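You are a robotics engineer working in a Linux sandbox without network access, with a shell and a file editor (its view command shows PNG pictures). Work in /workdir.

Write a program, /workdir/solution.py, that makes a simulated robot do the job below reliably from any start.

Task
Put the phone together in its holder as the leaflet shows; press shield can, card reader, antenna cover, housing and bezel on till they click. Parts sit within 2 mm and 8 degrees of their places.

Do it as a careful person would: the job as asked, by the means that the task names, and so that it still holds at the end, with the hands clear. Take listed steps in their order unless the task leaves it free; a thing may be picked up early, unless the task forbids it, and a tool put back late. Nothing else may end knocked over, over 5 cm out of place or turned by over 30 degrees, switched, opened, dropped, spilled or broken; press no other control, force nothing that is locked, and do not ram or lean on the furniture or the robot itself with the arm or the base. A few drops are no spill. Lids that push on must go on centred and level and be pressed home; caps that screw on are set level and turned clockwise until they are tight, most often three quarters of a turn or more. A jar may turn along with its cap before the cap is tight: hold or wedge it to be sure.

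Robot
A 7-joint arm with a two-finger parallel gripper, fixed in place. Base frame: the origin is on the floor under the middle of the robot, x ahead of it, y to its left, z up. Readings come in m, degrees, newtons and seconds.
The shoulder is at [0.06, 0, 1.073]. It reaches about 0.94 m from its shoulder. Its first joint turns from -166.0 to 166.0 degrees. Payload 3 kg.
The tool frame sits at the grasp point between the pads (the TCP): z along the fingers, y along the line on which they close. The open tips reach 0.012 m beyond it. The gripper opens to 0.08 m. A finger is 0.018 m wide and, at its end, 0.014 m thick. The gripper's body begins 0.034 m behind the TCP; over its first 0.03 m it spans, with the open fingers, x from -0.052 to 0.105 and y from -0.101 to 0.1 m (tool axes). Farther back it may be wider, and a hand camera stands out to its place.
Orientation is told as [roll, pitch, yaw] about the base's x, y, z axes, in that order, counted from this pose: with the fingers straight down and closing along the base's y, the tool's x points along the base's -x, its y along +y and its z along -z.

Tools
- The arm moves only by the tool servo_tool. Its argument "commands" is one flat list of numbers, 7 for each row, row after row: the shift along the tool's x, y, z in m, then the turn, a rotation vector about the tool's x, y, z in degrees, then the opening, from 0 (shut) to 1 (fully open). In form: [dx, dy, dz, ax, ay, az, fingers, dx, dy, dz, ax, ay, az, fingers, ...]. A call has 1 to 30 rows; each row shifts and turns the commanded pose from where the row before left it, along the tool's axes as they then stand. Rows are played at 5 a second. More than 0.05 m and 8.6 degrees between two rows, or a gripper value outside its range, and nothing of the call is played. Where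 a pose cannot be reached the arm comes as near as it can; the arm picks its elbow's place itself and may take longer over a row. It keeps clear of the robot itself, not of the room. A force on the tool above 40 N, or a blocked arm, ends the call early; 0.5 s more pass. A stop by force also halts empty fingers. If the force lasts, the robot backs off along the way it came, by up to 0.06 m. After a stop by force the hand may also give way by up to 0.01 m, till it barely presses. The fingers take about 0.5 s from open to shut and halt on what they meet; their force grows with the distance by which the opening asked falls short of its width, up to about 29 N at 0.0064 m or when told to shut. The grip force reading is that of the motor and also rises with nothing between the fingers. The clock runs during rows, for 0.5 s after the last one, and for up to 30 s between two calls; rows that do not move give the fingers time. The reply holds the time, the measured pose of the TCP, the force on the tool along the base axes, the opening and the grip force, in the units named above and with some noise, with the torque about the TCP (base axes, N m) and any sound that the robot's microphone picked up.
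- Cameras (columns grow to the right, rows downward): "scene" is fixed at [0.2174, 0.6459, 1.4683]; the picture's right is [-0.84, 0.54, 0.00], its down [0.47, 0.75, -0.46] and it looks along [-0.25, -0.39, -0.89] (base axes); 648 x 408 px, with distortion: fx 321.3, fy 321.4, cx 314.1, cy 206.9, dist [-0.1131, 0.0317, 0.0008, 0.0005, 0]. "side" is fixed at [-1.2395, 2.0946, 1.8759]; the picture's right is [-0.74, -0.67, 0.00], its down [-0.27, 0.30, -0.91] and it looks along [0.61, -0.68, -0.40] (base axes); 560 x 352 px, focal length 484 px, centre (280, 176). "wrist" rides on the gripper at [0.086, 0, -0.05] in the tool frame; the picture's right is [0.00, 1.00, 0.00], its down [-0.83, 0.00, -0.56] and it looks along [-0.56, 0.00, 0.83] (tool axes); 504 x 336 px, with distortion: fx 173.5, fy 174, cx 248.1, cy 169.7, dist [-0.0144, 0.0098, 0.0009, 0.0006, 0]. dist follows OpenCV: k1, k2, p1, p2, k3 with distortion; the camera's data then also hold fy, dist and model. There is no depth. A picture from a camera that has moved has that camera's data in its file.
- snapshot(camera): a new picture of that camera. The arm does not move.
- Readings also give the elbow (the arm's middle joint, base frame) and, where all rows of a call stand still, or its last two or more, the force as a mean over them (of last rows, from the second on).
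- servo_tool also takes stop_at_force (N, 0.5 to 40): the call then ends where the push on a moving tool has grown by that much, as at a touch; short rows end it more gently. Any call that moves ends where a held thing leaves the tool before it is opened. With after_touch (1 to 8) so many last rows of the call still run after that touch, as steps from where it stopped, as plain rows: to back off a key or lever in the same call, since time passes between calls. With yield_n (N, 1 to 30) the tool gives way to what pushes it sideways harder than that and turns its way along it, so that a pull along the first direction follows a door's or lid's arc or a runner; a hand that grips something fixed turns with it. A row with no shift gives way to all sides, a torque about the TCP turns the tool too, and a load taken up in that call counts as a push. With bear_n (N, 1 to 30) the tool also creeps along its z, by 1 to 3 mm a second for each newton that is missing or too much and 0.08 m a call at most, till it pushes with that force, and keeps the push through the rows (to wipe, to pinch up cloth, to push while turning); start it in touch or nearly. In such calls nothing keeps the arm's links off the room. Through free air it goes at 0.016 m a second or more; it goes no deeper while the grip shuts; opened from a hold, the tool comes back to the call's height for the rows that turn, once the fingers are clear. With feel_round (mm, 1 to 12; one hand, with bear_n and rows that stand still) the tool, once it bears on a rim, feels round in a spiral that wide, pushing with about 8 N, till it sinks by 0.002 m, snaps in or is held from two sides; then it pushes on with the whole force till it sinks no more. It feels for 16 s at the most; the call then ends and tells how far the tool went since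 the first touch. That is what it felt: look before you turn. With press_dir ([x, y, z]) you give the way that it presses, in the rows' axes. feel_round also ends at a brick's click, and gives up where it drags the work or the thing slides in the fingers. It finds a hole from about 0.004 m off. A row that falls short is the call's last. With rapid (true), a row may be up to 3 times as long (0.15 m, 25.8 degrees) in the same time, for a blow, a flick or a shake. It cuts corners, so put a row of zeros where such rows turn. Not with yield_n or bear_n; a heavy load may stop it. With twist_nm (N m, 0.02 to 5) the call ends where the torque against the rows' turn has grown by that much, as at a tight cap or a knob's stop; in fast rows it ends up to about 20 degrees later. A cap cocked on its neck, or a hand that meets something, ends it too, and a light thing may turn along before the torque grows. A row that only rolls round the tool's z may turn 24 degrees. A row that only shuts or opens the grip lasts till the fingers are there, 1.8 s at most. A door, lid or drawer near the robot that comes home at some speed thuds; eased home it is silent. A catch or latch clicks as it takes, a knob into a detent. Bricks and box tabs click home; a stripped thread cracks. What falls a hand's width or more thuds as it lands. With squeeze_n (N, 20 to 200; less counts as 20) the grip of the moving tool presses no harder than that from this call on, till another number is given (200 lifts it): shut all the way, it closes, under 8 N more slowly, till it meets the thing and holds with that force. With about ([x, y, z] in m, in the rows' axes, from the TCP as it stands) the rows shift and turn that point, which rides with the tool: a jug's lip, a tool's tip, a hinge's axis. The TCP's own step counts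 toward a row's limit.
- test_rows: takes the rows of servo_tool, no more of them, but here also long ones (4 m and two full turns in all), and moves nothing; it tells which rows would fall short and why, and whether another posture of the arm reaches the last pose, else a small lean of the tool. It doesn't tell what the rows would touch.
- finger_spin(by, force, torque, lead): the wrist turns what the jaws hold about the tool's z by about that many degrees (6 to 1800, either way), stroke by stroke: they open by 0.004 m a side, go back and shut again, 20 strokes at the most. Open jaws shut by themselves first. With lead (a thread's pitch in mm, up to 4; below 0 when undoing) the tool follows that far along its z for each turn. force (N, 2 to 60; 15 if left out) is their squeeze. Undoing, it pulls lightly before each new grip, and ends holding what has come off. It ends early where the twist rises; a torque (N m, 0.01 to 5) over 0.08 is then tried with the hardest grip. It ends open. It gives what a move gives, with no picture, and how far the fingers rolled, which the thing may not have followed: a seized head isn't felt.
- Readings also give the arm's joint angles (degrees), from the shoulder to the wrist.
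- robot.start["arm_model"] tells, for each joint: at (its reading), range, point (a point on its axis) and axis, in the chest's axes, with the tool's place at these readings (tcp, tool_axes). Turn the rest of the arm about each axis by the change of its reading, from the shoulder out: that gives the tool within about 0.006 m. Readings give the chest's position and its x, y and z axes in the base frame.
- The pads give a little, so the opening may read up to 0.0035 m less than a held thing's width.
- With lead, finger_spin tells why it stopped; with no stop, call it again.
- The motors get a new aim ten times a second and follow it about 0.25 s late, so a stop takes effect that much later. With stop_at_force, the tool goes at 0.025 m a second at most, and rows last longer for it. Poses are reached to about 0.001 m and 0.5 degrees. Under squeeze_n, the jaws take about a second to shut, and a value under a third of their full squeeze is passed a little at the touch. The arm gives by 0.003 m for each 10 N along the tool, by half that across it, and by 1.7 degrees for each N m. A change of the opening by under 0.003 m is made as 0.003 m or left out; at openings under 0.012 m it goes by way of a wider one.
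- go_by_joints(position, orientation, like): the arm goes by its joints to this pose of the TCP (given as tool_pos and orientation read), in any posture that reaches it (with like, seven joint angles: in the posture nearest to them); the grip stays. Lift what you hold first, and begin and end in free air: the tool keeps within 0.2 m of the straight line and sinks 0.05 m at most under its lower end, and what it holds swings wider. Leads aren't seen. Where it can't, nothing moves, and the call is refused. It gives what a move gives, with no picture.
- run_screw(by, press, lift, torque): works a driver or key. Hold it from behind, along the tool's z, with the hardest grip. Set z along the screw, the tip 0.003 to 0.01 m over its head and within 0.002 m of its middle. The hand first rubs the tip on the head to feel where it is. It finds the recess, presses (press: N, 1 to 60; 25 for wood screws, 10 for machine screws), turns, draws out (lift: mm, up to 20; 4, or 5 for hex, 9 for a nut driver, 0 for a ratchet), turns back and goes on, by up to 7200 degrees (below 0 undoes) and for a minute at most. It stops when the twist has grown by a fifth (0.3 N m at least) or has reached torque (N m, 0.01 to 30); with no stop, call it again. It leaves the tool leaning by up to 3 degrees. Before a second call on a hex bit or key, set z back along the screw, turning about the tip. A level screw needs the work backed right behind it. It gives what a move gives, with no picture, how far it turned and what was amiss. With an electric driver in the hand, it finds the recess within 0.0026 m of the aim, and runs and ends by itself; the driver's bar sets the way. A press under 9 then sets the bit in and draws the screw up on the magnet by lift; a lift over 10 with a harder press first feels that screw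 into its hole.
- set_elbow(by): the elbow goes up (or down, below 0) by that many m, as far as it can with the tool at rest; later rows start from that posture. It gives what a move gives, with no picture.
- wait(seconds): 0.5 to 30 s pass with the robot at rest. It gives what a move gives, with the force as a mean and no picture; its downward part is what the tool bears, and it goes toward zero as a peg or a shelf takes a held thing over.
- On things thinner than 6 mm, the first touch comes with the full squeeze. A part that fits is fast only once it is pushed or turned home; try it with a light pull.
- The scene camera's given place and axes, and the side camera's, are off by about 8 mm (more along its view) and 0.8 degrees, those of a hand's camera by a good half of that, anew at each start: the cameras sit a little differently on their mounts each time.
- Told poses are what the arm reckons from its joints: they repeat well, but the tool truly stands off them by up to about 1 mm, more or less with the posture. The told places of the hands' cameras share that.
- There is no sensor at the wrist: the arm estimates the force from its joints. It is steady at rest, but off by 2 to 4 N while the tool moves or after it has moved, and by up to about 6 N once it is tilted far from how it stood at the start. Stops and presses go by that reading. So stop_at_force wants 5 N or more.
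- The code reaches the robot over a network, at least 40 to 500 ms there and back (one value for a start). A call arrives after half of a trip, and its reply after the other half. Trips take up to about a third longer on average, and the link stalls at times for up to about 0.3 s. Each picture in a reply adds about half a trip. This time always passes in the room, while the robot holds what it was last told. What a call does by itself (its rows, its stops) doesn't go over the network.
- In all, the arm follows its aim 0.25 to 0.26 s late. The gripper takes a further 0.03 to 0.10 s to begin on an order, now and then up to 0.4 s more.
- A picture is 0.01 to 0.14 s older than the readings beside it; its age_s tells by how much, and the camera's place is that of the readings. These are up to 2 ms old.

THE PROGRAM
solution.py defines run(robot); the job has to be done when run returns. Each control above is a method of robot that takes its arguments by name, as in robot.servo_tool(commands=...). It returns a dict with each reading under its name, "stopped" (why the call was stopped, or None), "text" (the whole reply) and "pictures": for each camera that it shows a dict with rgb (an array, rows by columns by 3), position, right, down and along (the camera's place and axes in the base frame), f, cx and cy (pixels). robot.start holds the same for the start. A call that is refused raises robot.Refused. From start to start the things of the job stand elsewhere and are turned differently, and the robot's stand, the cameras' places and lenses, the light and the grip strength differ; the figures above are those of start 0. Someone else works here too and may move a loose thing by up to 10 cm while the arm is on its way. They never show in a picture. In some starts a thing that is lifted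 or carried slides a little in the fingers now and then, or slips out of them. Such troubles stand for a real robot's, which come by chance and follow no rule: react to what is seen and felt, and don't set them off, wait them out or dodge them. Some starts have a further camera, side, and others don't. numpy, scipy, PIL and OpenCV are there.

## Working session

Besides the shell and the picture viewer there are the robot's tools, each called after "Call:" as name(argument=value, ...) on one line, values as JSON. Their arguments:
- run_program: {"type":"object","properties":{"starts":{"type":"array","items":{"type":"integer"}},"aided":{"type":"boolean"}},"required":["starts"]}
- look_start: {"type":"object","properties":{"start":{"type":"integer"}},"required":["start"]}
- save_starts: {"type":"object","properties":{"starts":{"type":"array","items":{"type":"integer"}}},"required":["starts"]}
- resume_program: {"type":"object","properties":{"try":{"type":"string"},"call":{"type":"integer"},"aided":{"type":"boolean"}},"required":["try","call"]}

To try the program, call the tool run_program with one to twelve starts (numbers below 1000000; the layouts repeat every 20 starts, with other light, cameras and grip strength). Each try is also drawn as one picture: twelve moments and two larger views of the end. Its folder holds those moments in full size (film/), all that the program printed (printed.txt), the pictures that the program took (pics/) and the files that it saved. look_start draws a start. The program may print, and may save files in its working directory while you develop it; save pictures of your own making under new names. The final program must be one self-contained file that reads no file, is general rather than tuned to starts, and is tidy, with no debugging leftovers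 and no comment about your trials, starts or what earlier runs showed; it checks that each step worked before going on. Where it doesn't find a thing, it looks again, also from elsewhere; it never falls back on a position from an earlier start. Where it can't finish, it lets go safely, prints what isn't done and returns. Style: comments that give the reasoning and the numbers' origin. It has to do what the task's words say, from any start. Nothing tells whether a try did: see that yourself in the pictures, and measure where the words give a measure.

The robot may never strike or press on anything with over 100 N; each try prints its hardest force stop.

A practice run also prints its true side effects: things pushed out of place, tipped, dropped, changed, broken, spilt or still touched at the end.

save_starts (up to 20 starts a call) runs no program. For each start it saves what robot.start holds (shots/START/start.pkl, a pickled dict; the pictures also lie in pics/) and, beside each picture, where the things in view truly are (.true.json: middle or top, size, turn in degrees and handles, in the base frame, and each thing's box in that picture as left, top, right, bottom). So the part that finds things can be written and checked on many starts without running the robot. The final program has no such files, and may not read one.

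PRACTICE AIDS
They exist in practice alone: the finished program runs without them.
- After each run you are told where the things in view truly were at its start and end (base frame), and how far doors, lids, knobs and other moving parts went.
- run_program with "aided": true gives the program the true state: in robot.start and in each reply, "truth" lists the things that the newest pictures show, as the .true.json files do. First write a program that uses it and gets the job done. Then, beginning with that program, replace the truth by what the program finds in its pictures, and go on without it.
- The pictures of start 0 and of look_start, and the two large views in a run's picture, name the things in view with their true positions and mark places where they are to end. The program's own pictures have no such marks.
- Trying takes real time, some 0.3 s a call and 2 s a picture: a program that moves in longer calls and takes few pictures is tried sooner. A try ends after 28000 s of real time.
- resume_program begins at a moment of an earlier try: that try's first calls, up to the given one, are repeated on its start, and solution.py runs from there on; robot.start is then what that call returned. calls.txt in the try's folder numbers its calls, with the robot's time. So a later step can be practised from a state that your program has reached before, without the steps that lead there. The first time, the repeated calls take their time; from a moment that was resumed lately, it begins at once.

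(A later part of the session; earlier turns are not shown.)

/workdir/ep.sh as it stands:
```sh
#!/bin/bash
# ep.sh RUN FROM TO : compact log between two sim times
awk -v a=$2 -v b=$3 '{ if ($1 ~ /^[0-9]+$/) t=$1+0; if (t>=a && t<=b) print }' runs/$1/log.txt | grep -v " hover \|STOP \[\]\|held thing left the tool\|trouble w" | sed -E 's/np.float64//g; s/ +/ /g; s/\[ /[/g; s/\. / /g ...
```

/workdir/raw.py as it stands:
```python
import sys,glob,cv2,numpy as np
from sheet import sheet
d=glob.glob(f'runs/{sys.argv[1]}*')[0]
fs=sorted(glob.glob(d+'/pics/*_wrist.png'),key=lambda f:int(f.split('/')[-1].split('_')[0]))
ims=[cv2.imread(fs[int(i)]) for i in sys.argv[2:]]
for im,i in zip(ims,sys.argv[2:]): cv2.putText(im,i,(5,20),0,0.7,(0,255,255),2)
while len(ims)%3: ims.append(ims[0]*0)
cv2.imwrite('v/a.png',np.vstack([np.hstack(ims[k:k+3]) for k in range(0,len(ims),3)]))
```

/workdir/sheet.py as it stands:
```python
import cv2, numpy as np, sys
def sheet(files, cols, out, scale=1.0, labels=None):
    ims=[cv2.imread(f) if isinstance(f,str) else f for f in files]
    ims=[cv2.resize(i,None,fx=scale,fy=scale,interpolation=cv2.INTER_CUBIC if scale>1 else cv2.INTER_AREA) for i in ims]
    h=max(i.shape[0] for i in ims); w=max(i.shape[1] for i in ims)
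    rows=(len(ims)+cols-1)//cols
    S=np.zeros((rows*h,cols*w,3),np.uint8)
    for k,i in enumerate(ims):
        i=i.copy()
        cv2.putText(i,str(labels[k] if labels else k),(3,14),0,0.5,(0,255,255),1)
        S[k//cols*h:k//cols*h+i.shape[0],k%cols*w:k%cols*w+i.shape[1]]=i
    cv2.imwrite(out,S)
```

Call:
run_program(starts=[421,422,428,432,433,435,436,438], aided=true)

```text
start 421: the program ran to its end; ended at 1977 s after 957 calls; force stops 1, the hardest at 40 N; side effects: none; picture: runs/043_start421/film.png
truly, at the start (base frame, m): main camera middle [0.429, 0.52, 0.751], turned -125.0 degrees; small camera middle [0.361, 0.528, 0.751], turned 106.0 degrees; earpiece middle [0.402, 0.484, 0.75], turned 92.0 degrees; loudspeaker middle [0.203, 0.482, 0.75], turned -54.0 degrees; charging port middle [0.398, 0.593, 0.749], turned 81.0 degrees; haptic motor middle [0.346, 0.564, 0.75], turned 30.0 degrees; main board middle [0.151, 0.525, 0.75], turned 140.0 degrees; pouch battery middle [0.23, 0.694, 0.751], turned -9.0 degrees; shield can middle [0.291, 0.395, 0.749], turned -16.0 degrees; card reader middle [0.302, 0.483, 0.749], turned 48.0 degrees; antenna cover middle [0.129, 0.597, 0.749], turned -45.0 degrees; back housing middle [0.12, 0.707, 0.754], turned -45.0 degrees; camera bezel middle [0.364, 0.435, 0.75], turned -91.0 degrees
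truly, at the end (base frame, m): main board middle [0.273, 0.599, 0.777], turned -45.0 degrees; pouch battery middle [0.245, 0.57, 0.778], turned -45.0 degrees; back housing middle [0.251, 0.577, 0.779], turned -45.0 degrees; camera bezel middle [0.282, 0.62, 0.787], turned -45.0 degrees; phone frame middle [0.251, 0.577, 0.774], turned -45.0 degrees; work tray middle [0.251, 0.576, 0.756], turned -45.0 degrees; phone leaflet middle [0.539, 0.719, 0.873], turned -34.0 degrees
END 1878 s real 1976.3 s sim 958 calls

start 422: the program ran to its end; ended at 1805 s after 909 calls; force stops 1, the hardest at 40 N; side effects: none; picture: runs/043_start422/film.png
truly, at the start (base frame, m): main camera middle [0.64, 0.084, 0.751], turned 59.0 degrees; earpiece middle [0.427, 0.033, 0.75], turned -98.0 degrees; loudspeaker middle [0.435, 0.075, 0.75], turned -139.0 degrees; charging port middle [0.596, 0.113, 0.749], turned 25.0 degrees; haptic motor middle [0.418, 0.122, 0.75], turned -177.0 degrees; main board middle [0.61, 0.357, 0.75], turned -20.0 degrees; pouch battery middle [0.592, 0.263, 0.751], turned 8.0 degrees; shield can middle [0.638, 0.18, 0.749], turned -179.0 degrees; card reader middle [0.553, 0.091, 0.749], turned -172.0 degrees; antenna cover middle [0.519, 0.292, 0.749], turned -153.0 degrees; back housing middle [0.501, 0.363, 0.754], turned 94.0 degrees; camera bezel middle [0.653, 0.036, 0.75], turned -169.0 degrees
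truly, at the end (base frame, m): pouch battery middle [0.526, 0.18, 0.778], turned -90.0 degrees; back housing middle [0.535, 0.18, 0.779], turned -91.0 degrees; camera bezel middle [0.588, 0.189, 0.787], turned -90.0 degrees; phone frame middle [0.535, 0.18, 0.774], turned -90.0 degrees; work tray middle [0.535, 0.18, 0.756], turned -90.0 degrees; phone leaflet middle [0.811, 0.12, 0.873], turned -91.0 degrees
END 2326 s real 1804.4 s sim 910 calls

start 428: the program ran to its end; ended at 1570 s after 750 calls; force stops 1, the hardest at 40 N; side effects: none; picture: runs/043_start428/film.png
truly, at the start (base frame, m): main camera middle [0.587, 0.426, 0.751], turned 122.0 degrees; small camera middle [0.485, 0.389, 0.751], turned -84.0 degrees; earpiece middle [0.554, 0.431, 0.75], turned 50.0 degrees; loudspeaker middle [0.435, 0.37, 0.75], turned 28.0 degrees; charging port middle [0.407, 0.409, 0.749], turned -137.0 degrees; haptic motor middle [0.631, 0.494, 0.75], turned 176.0 degrees; main board middle [0.381, 0.566, 0.75], turned -45.0 degrees; pouch battery middle [0.434, 0.619, 0.751], turned -45.0 degrees; shield can middle [0.552, 0.297, 0.749], turned -66.0 degrees; card reader middle [0.535, 0.399, 0.749], turned -33.0 degrees; antenna cover middle [0.349, 0.462, 0.749], turned 175.0 degrees; back housing middle [0.332, 0.636, 0.754], turned -45.0 degrees; camera bezel middle [0.576, 0.368, 0.75], turned -160.0 degrees; phone frame middle [0.463, 0.506, 0.774], turned -45.0 degrees; work tray middle [0.463, 0.506, 0.756], turned -45.0 degrees
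truly, at the end (base frame, m): main board middle [0.486, 0.528, 0.777], turned -45.0 degrees; pouch battery middle [0.457, 0.5, 0.778], turned -45.0 degrees; back housing middle [0.464, 0.506, 0.779], turned -45.0 degrees; camera bezel middle [0.494, 0.549, 0.787], turned -46.0 degrees; phone frame middle [0.464, 0.506, 0.774], turned -45.0 degrees; work tray middle [0.463, 0.506, 0.756], turned -45.0 degrees; phone leaflet middle [0.658, 0.727, 0.873], turned -34.0 degrees
END 1255 s real 1569.0 s sim 751 calls

start 432: the program ran to its end; ended at 2596 s after 1268 calls; force stops 0; side effects: none; picture: runs/043_start432/film.png
truly, at the start (base frame, m): main camera middle [0.352, 0.363, 0.751], turned -135.0 degrees; small camera middle [0.345, 0.491, 0.751], turned -105.0 degrees; earpiece middle [0.257, 0.335, 0.75], turned -104.0 degrees; loudspeaker middle [0.211, 0.4, 0.75], turned 0.0 degrees; charging port middle [0.383, 0.496, 0.749], turned -127.0 degrees; haptic motor middle [0.376, 0.344, 0.75], turned 43.0 degrees; main board middle [0.046, 0.555, 0.75], turned 87.0 degrees; pouch battery middle [0.202, 0.607, 0.751], turned 34.0 degrees; shield can middle [0.31, 0.4, 0.749], turned 134.0 degrees; card reader middle [0.276, 0.642, 0.749], turned 26.0 degrees; antenna cover middle [0.175, 0.531, 0.749], turned 0.0 degrees; back housing middle [0.12, 0.636, 0.754], turned -45.0 degrees; camera bezel middle [0.354, 0.571, 0.75], turned 90.0 degrees; phone frame middle [0.251, 0.506, 0.774], turned -45.0 degrees; work tray middle [0.251, 0.506, 0.756], turned -45.0 degrees
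truly, at the end (base frame, m): pouch battery middle [0.245, 0.5, 0.778], turned -45.0 degrees; back housing middle [0.251, 0.506, 0.779], turned -45.0 degrees; camera bezel middle [0.282, 0.55, 0.787], turned -45.0 degrees; phone frame middle [0.251, 0.506, 0.774], turned -45.0 degrees; work tray middle [0.251, 0.506, 0.756], turned -45.0 degrees; phone leaflet middle [0.443, 0.758, 0.873], turned -34.0 degrees
END 2287 s real 2595.5 s sim 1269 calls

start 433: the program ran to its end; ended at 3603 s after 649 calls; force stops 0; side effects: none; picture: runs/043_start433/film.png
truly, at the start (base frame, m): main camera middle [0.637, 0.347, 0.751], turned 147.0 degrees; small camera middle [0.59, 0.601, 0.751], turned -58.0 degrees; earpiece middle [0.592, 0.315, 0.75], turned -83.0 degrees; loudspeaker middle [0.699, 0.431, 0.75], turned -61.0 degrees; charging port middle [0.59, 0.395, 0.749], turned -69.0 degrees; haptic motor middle [0.717, 0.362, 0.75], turned 40.0 degrees; main board middle [0.508, 0.525, 0.75], turned 96.0 degrees; pouch battery middle [0.54, 0.584, 0.751], turned -45.0 degrees; shield can middle [0.529, 0.365, 0.749], turned 171.0 degrees; card reader middle [0.623, 0.265, 0.749], turned -148.0 degrees; antenna cover middle [0.447, 0.491, 0.749], turned -45.0 degrees; back housing middle [0.438, 0.601, 0.754], turned -45.0 degrees; camera bezel middle [0.661, 0.291, 0.75], turned -45.0 degrees
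truly, at the end (base frame, m): main camera middle [0.595, 0.519, 0.778], turned 134.0 degrees; small camera middle [0.606, 0.508, 0.778], turned -45.0 degrees; earpiece middle [0.617, 0.496, 0.777], turned -46.0 degrees; loudspeaker middle [0.525, 0.446, 0.777], turned -45.0 degrees; charging port middle [0.538, 0.433, 0.776], turned -46.0 degrees; haptic motor middle [0.547, 0.424, 0.777], turned -45.0 degrees; main board middle [0.508, 0.525, 0.75], turned 96.0 degrees; pouch battery middle [0.54, 0.584, 0.751], turned -45.0 degrees; shield can middle [0.529, 0.365, 0.749], turned 171.0 degrees; antenna cover middle [0.48, 0.419, 0.76], turned -69.0 degrees; back housing middle [0.438, 0.601, 0.754], turned -45.0 degrees; camera bezel middle [0.661, 0.291, 0.75], turned -45.0 degrees; phone frame middle [0.569, 0.47, 0.774], turned -45.0 degrees; work tray middle [0.569, 0.47, 0.756], turned -45.0 degrees; phone leaflet middle [0.764, 0.723, 0.873], turned -43.0 degrees
END 7572 s real 3601.2 s sim 650 calls

start 435: the program ran to its end; ended at 1195 s after 644 calls; force stops 1, the hardest at 40 N; side effects: none; picture: runs/043_start435/film.png
truly, at the start (base frame, m): main camera middle [0.049, 0.566, 0.751], turned -34.0 degrees; small camera middle [0.429, 0.489, 0.751], turned 48.0 degrees; earpiece middle [0.292, 0.299, 0.75], turned 118.0 degrees; loudspeaker middle [0.378, 0.508, 0.75], turned 108.0 degrees; charging port middle [0.366, 0.442, 0.749], turned -51.0 degrees; haptic motor middle [0.339, 0.559, 0.75], turned 148.0 degrees; main board middle [0.1, 0.497, 0.75], turned -51.0 degrees; pouch battery middle [0.222, 0.619, 0.751], turned -45.0 degrees; shield can middle [0.318, 0.403, 0.749], turned 47.0 degrees;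 card reader middle [0.303, 0.614, 0.749], turned 153.0 degrees; antenna cover middle [0.158, 0.54, 0.749], turned -168.0 degrees; back housing middle [0.12, 0.636, 0.754], turned -45.0 degrees; camera bezel middle [0.223, 0.37, 0.75], turned -53.0 degrees
truly, at the end (base frame, m): back housing middle [0.251, 0.506, 0.779], turned -45.0 degrees; camera bezel middle [0.282, 0.549, 0.787], turned -45.0 degrees; phone frame middle [0.251, 0.506, 0.774], turned -45.0 degrees; work tray middle [0.251, 0.506, 0.756], turned -45.0 degrees; phone leaflet middle [0.483, 0.71, 0.873], turned -53.0 degrees
truly, parts that move: postal box front wall turns from 90 (shut) to 0 (open) degrees: -0 at the start, -0 to -0 on the way, -0 at the end
END 1094 s real 1194.7 s sim 645 calls

start 436: the program ran to its end; ended at 2178 s after 1049 calls; force stops 1, the hardest at 40 N; side effects: none; picture: runs/043_start436/film.png
truly, at the start (base frame, m): main camera middle [0.334, 0.639, 0.751], turned -129.0 degrees; small camera middle [0.368, 0.321, 0.751], turned -87.0 degrees; earpiece middle [0.394, 0.291, 0.75], turned -41.0 degrees; loudspeaker middle [0.515, 0.327, 0.75], turned -89.0 degrees; charging port middle [0.547, 0.385, 0.749], turned 57.0 degrees; haptic motor middle [0.564, 0.31, 0.75], turned 11.0 degrees; main board middle [0.31, 0.496, 0.75], turned -45.0 degrees; pouch battery middle [0.363, 0.549, 0.751], turned -45.0 degrees; shield can middle [0.429, 0.241, 0.749], turned -135.0 degrees; card reader middle [0.388, 0.596, 0.749], turned 33.0 degrees; antenna cover middle [0.27, 0.455, 0.749], turned -45.0 degrees; back housing middle [0.262, 0.566, 0.754], turned -45.0 degrees; camera bezel middle [0.331, 0.344, 0.75], turned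 136.0 degrees; phone frame middle [0.392, 0.435, 0.774], turned -45.0 degrees; work tray middle [0.392, 0.435, 0.756], turned -45.0 degrees
truly, at the end (base frame, m): pouch battery middle [0.386, 0.429, 0.778], turned -45.0 degrees; back housing middle [0.393, 0.435, 0.779], turned -45.0 degrees; camera bezel middle [0.423, 0.479, 0.787], turned -45.0 degrees; phone frame middle [0.393, 0.435, 0.774], turned -45.0 degrees; work tray middle [0.393, 0.435, 0.756], turned -45.0 degrees; phone leaflet middle [0.639, 0.585, 0.873], turned -42.0 degrees
END 2156 s real 2178.1 s sim 1050 calls

start 438: the program ran to its end; ended at 3653 s after 1050 calls; force stops 0; side effects: none; picture: runs/043_start438/film.png
truly, at the start (base frame, m): main camera middle [0.469, 0.494, 0.751], turned -61.0 degrees; small camera middle [0.279, 0.753, 0.751], turned -140.0 degrees; earpiece middle [0.363, 0.677, 0.75], turned -58.0 degrees; loudspeaker middle [0.521, 0.523, 0.75], turned 108.0 degrees; charging port middle [0.404, 0.642, 0.749], turned 32.0 degrees; haptic motor middle [0.339, 0.423, 0.75], turned 16.0 degrees; main board middle [0.26, 0.622, 0.75], turned 31.0 degrees; pouch battery middle [0.293, 0.69, 0.751], turned -45.0 degrees; shield can middle [0.263, 0.486, 0.749], turned 96.0 degrees; card reader middle [0.399, 0.376, 0.749], turned 124.0 degrees; antenna cover middle [0.17, 0.578, 0.749], turned -112.0 degrees; back housing middle [0.182, 0.679, 0.754], turned -44.0 degrees; camera bezel middle [0.459, 0.532, 0.75], turned -134.0 degrees; phone frame middle [0.322, 0.576, 0.774], turned -45.0 degrees; work tray middle [0.322, 0.576, 0.756], turned -45.0 degrees
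truly, at the end (base frame, m): main camera middle [0.348, 0.625, 0.778], turned 135.0 degrees; small camera middle [0.359, 0.614, 0.778], turned -45.0 degrees; earpiece middle [0.37, 0.602, 0.777], turned 135.0 degrees; loudspeaker middle [0.278, 0.553, 0.777], turned 135.0 degrees; charging port middle [0.291, 0.539, 0.776], turned -45.0 degrees; haptic motor middle [0.3, 0.53, 0.777], turned -45.0 degrees; main board middle [0.26, 0.622, 0.75], turned 31.0 degrees; pouch battery middle [0.293, 0.69, 0.751], turned -45.0 degrees; shield can middle [0.263, 0.487, 0.749], turned 96.0 degrees; card reader middle [0.399, 0.376, 0.749], turned 124.0 degrees; antenna cover middle [0.245, 0.539, 0.767], turned -70.0 degrees; back housing middle [0.182, 0.679, 0.754], turned -44.0 degrees; camera bezel middle [0.459, 0.533, 0.75], turned -133.0 degrees; phone frame middle [0.322, 0.577, 0.774], turned -45.0 degrees; work tray middle [0.322, 0.576, 0.756], turned -45.0 degrees; phone leaflet middle [0.578, 0.736, 0.873], turned -54.0 degrees
END 5099 s real 3626.2 s sim 1051 calls
```

```bash
cd /workdir; for d in runs/043*; do echo $d drops $(grep -c " chaos " $d/log.txt) $(grep -E "FINAL|Stopped|Error" $d/log.txt | cut -c1-200); grep -A2 "forced onto" $d/log.txt | cut -c1-60 | tr '\n' '|'; echo; done
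```

```text
runs/043_start421 drops 5 FINAL 13 []
 414 207 p56 forced onto main board| 421 211 p56 aside 5.8| 429 215 p56 aside -0.5|
runs/043_start422 drops 3 FINAL 13 []
 961 484 p94 forced onto camera bezel| 970 489 p94 aside 5.7| 978 494 p94 aside 0.3|
runs/043_start428 drops 3 FINAL 13 []
 308 129 p45 forced onto main board| 314 133 p45 aside 7.0| 325 138 p45 aside 1.2|
runs/043_start432 drops 3 FINAL 13 []
1434 684 p133 forced onto main board|1441 688 p133 aside 5.0|1449 692 p133 aside -0.1|
runs/043_start433 drops 1 if STATE['clock'] > STATE.get('cap', 4000): raise RuntimeError('dev time cap') RuntimeError: dev time cap FINAL 6 []

runs/043_start435 drops 1 FINAL 13 []
 349 190 p37 forced onto main board| 356 194 p37 aside 5.6| 365 198 p37 aside -0.1|
runs/043_start436 drops 7 FINAL 13 []

runs/043_start438 drops 4 if STATE['clock'] > STATE.get('cap', 4000): raise RuntimeError('dev time cap') RuntimeError: dev time cap FINAL 6 []
 271 119 p31 forced onto pouch battery| 278 123 p31 aside 6.8| 287 127 p31 aside -0.6|
```

```bash
cd /workdir && t=$(grep " chaos " runs/043_start433/log.txt | tail -1 | awk '{print $1}'); ./ep.sh 043_start433 $t 2200 | grep -v " follow " | cut -c1-150 | head -60
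```

```text
552 p45 chaos ANTENNA COVER main
612 p61 srv ['cover'] low []
612 p61 try cover up [48 18] like -1.00 at [-20 -98 0] true [-28 -100 -1] t145
669 p63 inspect cover over/50 [15 48] like 0.44 at [-29 -101 0] true [-28 -100 -1] t145
669 p63 try cover up/50 [34 18] like 0.26 at [14 -44 18] true [-28 -100 -1] t145
731 p65 inspect cover up/30 [48 18] like 0.43 at [19 -38 24] true [-28 -100 -1] t145
731 p65 try cover up/30 [48 18] like 0.24 at [16 -58 24] true [-28 -100 -1] t145
787 p67 inspect cover up/50 [34 18] like 0.34 at [18 -51 18] true [-28 -100 -1] t145
787 p67 try cover up [48 18] like 0.65 at [-176 -21 14] true [-28 -100 -1] t145
833 p69 inspect cover up [48 18] like 0.00 at [-180 -20 14] true [-28 -100 -1] t145
833 p69 try cover up/30 [48 18] like 0.09 at [-0 -41 24] true [-28 -100 -1] t145
875 p71 inspect cover up/30 [44 18] like 0.26 at [15 -40 32] true [-28 -100 -1] t145
875 p71 try cover up [48 18] like 0.07 at [26 -48 35] true [-28 -100 -1] t145
931 p73 inspect cover up [48 18] like 0.40 at [18 -58 32] true [-28 -100 -1] t145
931 p73 try cover up/50 [34 18] like 0.05 at [24 -50 0] true [-28 -100 -1] t145
995 p75 inspect cover up [48 18] like 0.43 at [18 -58 32] true [-28 -100 -1] t145
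995 p75 try cover up [48 18] like 0.54 at [-190 -39 14] true [-28 -100 -1] t145
1036 p77 inspect cover up [48 18] like 0.00 at [-191 -30 14] true [-28 -100 -1] t145
1036 p77 try cover up/50 [34 18] like -0.03 at [-34 -81 0] true [-28 -100 -1] t145
1076 p79 inspect cover over [48 4] like 0.36 at [-47 -73 18] true [-28 -100 -1] t145
1076 p79 try cover up/50 [34 18] like -0.06 at [38 -80 0] true [-28 -100 -1] t145
1141 p81 inspect cover over [18 48] like 0.27 at [54 -95 4] true [-28 -100 -1] t145
1141 p81 try cover up [48 18] like 0.32 at [259 88 -7] true [-28 -100 -1] t145
1182 p83 inspect cover over/50 [18 34] like 0.07 at [243 101 -7] true [-28 -100 -1] t145
1182 p83 try cover up/30 [44 18] like -0.19 at [21 -111 -7] true [-28 -100 -1] t145
1216 p85 inspect cover over [18 48] like 0.39 at [37 -108 4] true [-28 -100 -1] t145
1216 p85 try cover up [48 18] like 0.30 at [258 108 -7] true [-28 -100 -1] t145
1255 p87 inspect cover over/50 [18 34] like 0.07 at [242 100 -7] true [-28 -100 -1] t145
cover: it is nowhere to be seen
1322 p103 srv ['cover'] low []
1322 p103 try cover up [48 18] like 0.90 at [-177 -62 14] true [-28 -101 -1] t145
1373 p105 inspect cover over [48 4] like 0.19 at [-187 -73 0] true [-28 -101 -1] t145
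1373 p105 try cover up/50 [34 18] like 0.21 at [16 -34 32] true [-28 -101 -1] t145
1435 p107 inspect cover up/50 [34 18] like 0.38 at [17 -43 18] true [-28 -101 -1] t145
1435 p107 try cover up/50 [48 15] like 0.07 at [2 -58 24] true [-28 -101 -1] t145
1495 p109 inspect cover over/50 [15 48] like 0.13 at [-15 -52 32] true [-28 -101 -1] t145
1495 p109 try cover up [48 18] like 0.54 at [-100 75 7] true [-28 -101 -1] t145
1537 p111 inspect cover up [48 18] like 0.70 at [-99 77 7] true [-28 -101 -1] t145
1569 p111 feel -3.3 0.2
1569 p111 try cover up/30 [44 18] like 0.02 at [-30 -58 32] true [-28 -101 -1] t145
1600 p113 inspect cover over [48 4] like 0.49 at [-43 -46 18] true [-28 -101 -1] t145
1600 p113 try cover up/50 [34 18] like 0.01 at [-15 -53 18] true [-28 -101 -1] t145
1656 p115 inspect cover over [48 4] like 0.20 at [-31 -45 35] true [-28 -101 -1] t145
1656 p115 try cover up/30 [44 18] like -0.01 at [26 -79 0] true [-28 -101 -1] t145
1718 p117 inspect cover over [18 48] like 0.28 at [38 -87 18] true [-28 -101 -1] t145
1718 p117 try cover up/30 [44 18] like -0.02 at [41 -70 0] true [-28 -101 -1] t145
1777 p119 inspect cover over [48 4] like 0.50 at [56 -62 0] true [-28 -101 -1] t145
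1830 p119 feel -18.1 -0.1
1830 p119 try cover up/30 [44 18] like -0.06 at [-22 -97 -7] true [-28 -101 -1] t145
1853 p121 inspect cover over/30 [18 48] like 0.46 at [-27 -99 0] true [-28 -101 -1] t145
1853 p121 try cover over [18 48] like 0.06 at [7 -117 -7] true [-28 -101 -1] t145
1900 p123 inspect cover over [18 48] like 0.30 at [6 -107 0] true [-28 -101 -1] t145
1900 p123 try cover up/50 [48 15] like 0.19 at [-206 70 -7] true [-28 -101 -1] t145
1951 p125 inspect cover up [48 18] like 0.29 at [-196 60 14] true [-28 -101 -1] t145
1951 p125 try cover up/50 [34 18] like 0.19 at [224 109 -7] true [-28 -101 -1] t145
1995 p127 inspect cover over [48 4] like 0.34 at [208 101 0] true [-28 -101 -1] t145
cover: it is nowhere to be seen
2070 p143 srv ['cover'] low []
2070 p143 try cover up/30 [44 18] like 0.20 at [26 -62 24] true [-28 -101 -1] t145
2127 p145 inspect cover up [48 18] like 0.36 at [18 -58 32] true [-28 -101 -1] t145
```

```bash
cd /workdir && t=$(grep " chaos " runs/043_start438/log.txt | tail -1 | awk '{print $1}'); ./ep.sh 043_start438 $t 3700 | grep -v " follow " | cut -c1-150 | head -60
```

```text
2759 p227 chaos ANTENNA COVER main
2814 p243 srv [] low [('cover', 0.62)] ('cover', '[221.2 -20.2 17.9] -24 t180')
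2863 p245 inspect cover up [48 18] like 0.71 at [194 -104 0] true [-28 -81 18] t180
2911 p245 feel -3.8 0.2
2911 p245 try cover up [48 18] like -1.00 at [-10 -91 0] true [-28 -81 18] t180
2956 p247 inspect cover over [18 48] like 0.39 at [-16 -106 0] true [-28 -81 18] t180
2956 p247 try cover up [48 18] like 0.91 at [-162 -88 14] true [-28 -81 18] t180
2999 p249 inspect cover over/50 [15 48] like 0.14 at [-164 -99 -7] true [-28 -81 18] t180
2999 p249 try cover up/30 [44 18] like 0.40 at [17 -58 18] true [-28 -81 18] t180
3054 p251 inspect cover up [48 18] like 0.47 at [16 -59 32] true [-28 -81 18] t180
3054 p251 try cover up/30 [44 18] like 0.40 at [17 -39 18] true [-28 -81 18] t180
3109 p253 inspect cover up [48 18] like 0.56 at [18 -37 32] true [-28 -81 18] t180
3150 p253 feel -3.2 -0.2
3150 p253 try cover up/50 [34 18] like 0.36 at [10 -48 24] true [-28 -81 18] t180
3172 p255 inspect cover up/30 [44 18] like 0.48 at [16 -42 18] true [-28 -81 18] t180
3172 p255 try cover up [48 18] like 0.31 at [-28 -81 18] true [-28 -81 18] t180
3225 p257 inspect cover over [48 4] like 0.30 at [-24 -93 0] true [-28 -81 18] t180
3225 p257 try cover up/50 [34 18] like 0.26 at [-6 -48 28] true [-28 -81 18] t180
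3277 p259 inspect cover up/50 [48 15] like 0.30 at [4 -59 18] true [-28 -81 18] t180
3277 p259 try cover up/50 [34 18] like 0.13 at [-20 -82 0] true [-28 -81 18] t180
3334 p261 inspect cover over [48 4] like 0.20 at [-29 -95 0] true [-28 -81 18] t180
3334 p261 try cover up/50 [34 18] like 0.13 at [-41 -49 0] true [-28 -81 18] t180
3394 p263 inspect cover over [48 4] like 0.27 at [-50 -40 0] true [-28 -81 18] t180
3394 p263 try cover up [48 18] like 0.62 at [193 -104 0] true [-28 -81 18] t180
3440 p265 inspect cover up/30 [48 18] like 0.57 at [195 -106 0] true [-28 -81 18] t180
3483 p265 feel -8.2 0.1
3483 p265 try cover up/50 [34 18] like 0.11 at [42 -51 0] true [-28 -81 18] t180
3517 p267 inspect cover up/30 [44 18] like 0.37 at [25 -56 32] true [-28 -81 18] t180
3517 p267 try cover up/50 [34 18] like 0.11 at [34 -71 0] true [-28 -81 18] t180
3590 p269 inspect cover up/50 [48 15] like 0.42 at [21 -58 32] true [-28 -81 18] t180
3590 p269 try cover up/50 [34 18] like 0.05 at [-31 -66 0] true [-28 -81 18] t180
ose, heading + turn))
 ~~~~~~~~~~~~~^^^^^^^^^^^^^^^^^^^^^^^^^^^^
 File "solution.py", line 1213, in close_up
 view = self.look(pose, heading + turn, back=back)
 File "solution.py", line 1091, in look
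 self.travel(*self.vantage(point, heading, height, back)[:2])
 ~~~~~~~~~~~^^^^^^^^^^^^^^^^^^^^^^^^^^^^^^^^^^^^^^^^^^^^^^^^^
 File "solution.py", line 1067, in travel
 arm.move(end, heading)
 ~~~~~~~~^^^^^^^^^^^^^^
 File "solution.py", line 678, in move
 self.play(rows + [[0] * 6])
 ~~~~~~~~~^^^^^^^^^^^^^^^^^^
 File "solution.py", line 657, in play
 reply = self.robot.servo_tool(commands=commands, **options)
 File "solution.py", line 1576, in servo_tool
 if STATE['clock'] > STATE.get('cap', 4000): raise RuntimeError('dev time cap')
 ^^^^^^^^^^^^^^^^^^^^^^^^^^^^^^^^^^
RuntimeError: dev time cap

FINAL 6 []
```

```bash
cd /workdir && python - <<'E'
import glob,cv2,numpy as np
out=[]
for d,ks in (('runs/043_start433',(61,62,119)),('runs/043_start438',(245,255,256))):
    fs=sorted(glob.glob(d+'/pics/*_wrist.png'))[1:]
    out.append(np.hstack([cv2.imread(fs[k]) for k in ks]))
cv2.imwrite('v/a.png',np.vstack(out))
E
cat t24.py | head -40; ls t2[5-7].py | xargs head -12 | cut -c1-170
```

```text
import sys; sys.argv=['x']
exec(open('zoom.py').read().split("if __name__")[0])
for f in ('b_survey','c_arm','d_plan','e_job'): exec(open(f'src/{f}.py').read())
def dbg(*a): pass
np.set_printoptions(suppress=True,precision=1,linewidth=200)
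import pickle,time
class R: start=pickle.load(open('shots/9/start.pkl','rb'))
for run,idx in (('030_start229',(55,76,99,129,236)),('030_start209',(50,67,131,167))):
    S,V,fr,leaf=loadrun(run); A=Arm(R); B=Bench(A,fr.copy()); B.leaflet=leaf; p=PARTS[2]
    for i in idx:
        q=np.r_[placed((-7,124,-7),fr),0]
        s=Survey([V[i-1]],B,q,(12,12),p.radius+2,markings=1).sightings([l for l in p.looks if l.seat],True)
        print(run,i,S[i-1]['truth']['earpiece']['tilt'])
        for like,look,pose in s[:3]:
            g=B.best_grip(look,pose)
            print('   %.2f'%like,look.tilt,look.axis,local(pose[:3],fr),round(pose[3]-fr[3]),g and (g[0].turn,g[0].shift,g[0].lean,g[0].gap,round(B.grip_room(*g),1)), B.onto(look,pose) is not None)
==> t25.py <==
import sys,glob,os,re; sys.argv=['x']
exec(open('zoom.py').read().split("if __name__")[0])
res=[]
for d in sorted(glob.glob('runs/02[6-9]*')+glob.glob('runs/03*')):
    run=d[5:]
    if not os.path.exists(d+'/shots.pkl') or run.startswith('031'): continue
    S,V,fr,leaf=loadrun(run)
    l=[x for x in open(d+'/log.txt') if ' cal ' in x][0]
    m,f=[np.array(g.split(),float) for g in re.findall(r'\[([^\]]*)\]',l)[:2]]
    views=[v.remount(S[12]['mount']) for v in V[:10]]
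    t=np.r_[placed((0,-18,0),f),f[3]+180]
    res.append((round(float((outline_score(views,HOLDER[:2],f[None])-outline_score(views,HOLDER[:2],t[None]))[0]),2),run))

==> t26.py <==
import sys; sys.argv=['x']
exec(open('zoom.py').read().split("if __name__")[0])
for f in ('b_survey','c_arm','d_plan','e_job'): exec(open(f'src/{f}.py').read())
def dbg(*a): pass
np.set_printoptions(suppress=True,precision=1,linewidth=200)
import pickle,time
class R: start=pickle.load(open('shots/17/start.pkl','rb'))
S,V,fr,leaf=loadrun('032_start237'); A=Arm(R); B=Bench(A,fr.copy()); B.leaflet=leaf
for k,spots in ((3,((8,-7,0),(17,-6,0),(17,-25,0),(0,0,40),(12,31,0))),(9,((0,-9,0),(15,5,0),(10,-20,30))),(8,((0,-9,0),(10,5,0))),(7,((0,-9,90),)),(6,((0,-9,90),))):
    p=PARTS[k]; B.fitted=list(PARTS[:k])
    for x,y,t in spots:
        q=np.r_[placed((x,y,DECK),fr),fr[3]+t]; t0=time.time()

==> t27.py <==
exec(open('t26.py').read().split("for k,spots")[0])
for k in (11,10,2):
  for look in PARTS[k].looks:
    if look.tilt in (0,30,-30) and look.seat: print(look.name,look.tilt,look.axis,round(look.height,1),[round(Grip(look,t,s,0,4).top,1) for t,s in ((0,0),(90,0),(0,10),(9
B.fitted=list(PARTS[:11]); look=[l for l in PARTS[11].looks if l.tilt==-30 and l.axis==1 and l.seat][0]
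t0=time.time(); q=np.r_[placed((-64,-1,0),fr),fr[3]]; print(B.best_grip(look,q),time.time()-t0)
B.fitted=list(PARTS[:5]); q=B.seat(PARTS[5])+(0,0,1,0); way=B.onto(PARTS[5],q); print(local(way[0],fr),way[1]-fr[3],way[2],B.under_fingers(*way[:2],PARTS[5])-fr[2])
```

View /workdir/v/a.png

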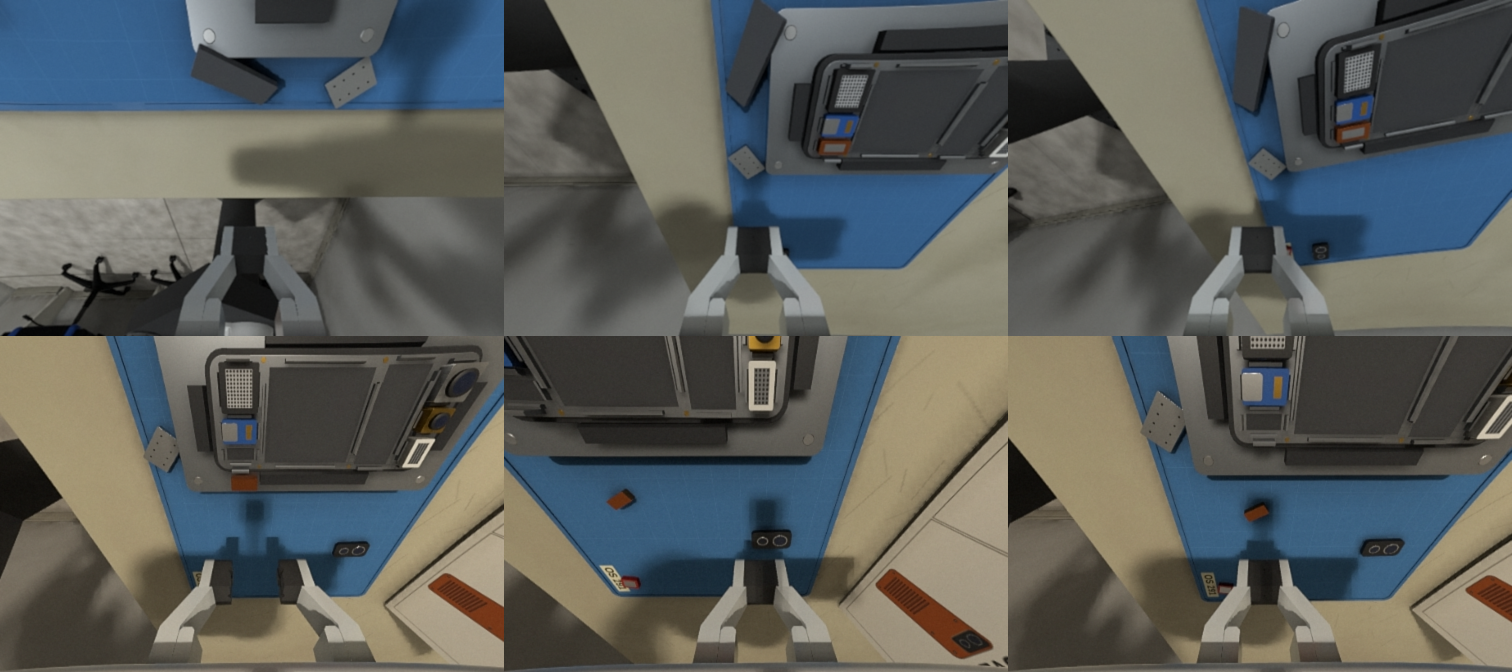

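```bash
cd /workdir && sed -i "s|sorted(glob.glob(\(.*\)_wrist.png'))|sorted(glob.glob(\1_wrist.png'),key=lambda f:int(f.split('/')[-1].split('_')[0]))|" zoom.py raw.py && grep -n "sorted(glob" zoom.py raw.py | cut -c1-200; python - <<'E'
import glob,cv2,numpy as np
d='runs/043_start438'
fs=sorted(glob.glob(d+'/pics/*_wrist.png'),key=lambda f:int(f.split('/')[-1].split('_')[0]))[1:]
cv2.imwrite('v/a.png',np.hstack([cv2.imread(fs[k]) for k in (245,255,256)]))
E
```

```text
zoom.py:7:    fs=sorted(glob.glob(d+'/pics/*_wrist.png'),key=lambda f:int(f.split('/')[-1].split('_')[0])); fs=fs[len(fs)-len(S):]
raw.py:4:fs=sorted(glob.glob(d+'/pics/*_wrist.png'),key=lambda f:int(f.split('/')[-1].split('_')[0]))
```

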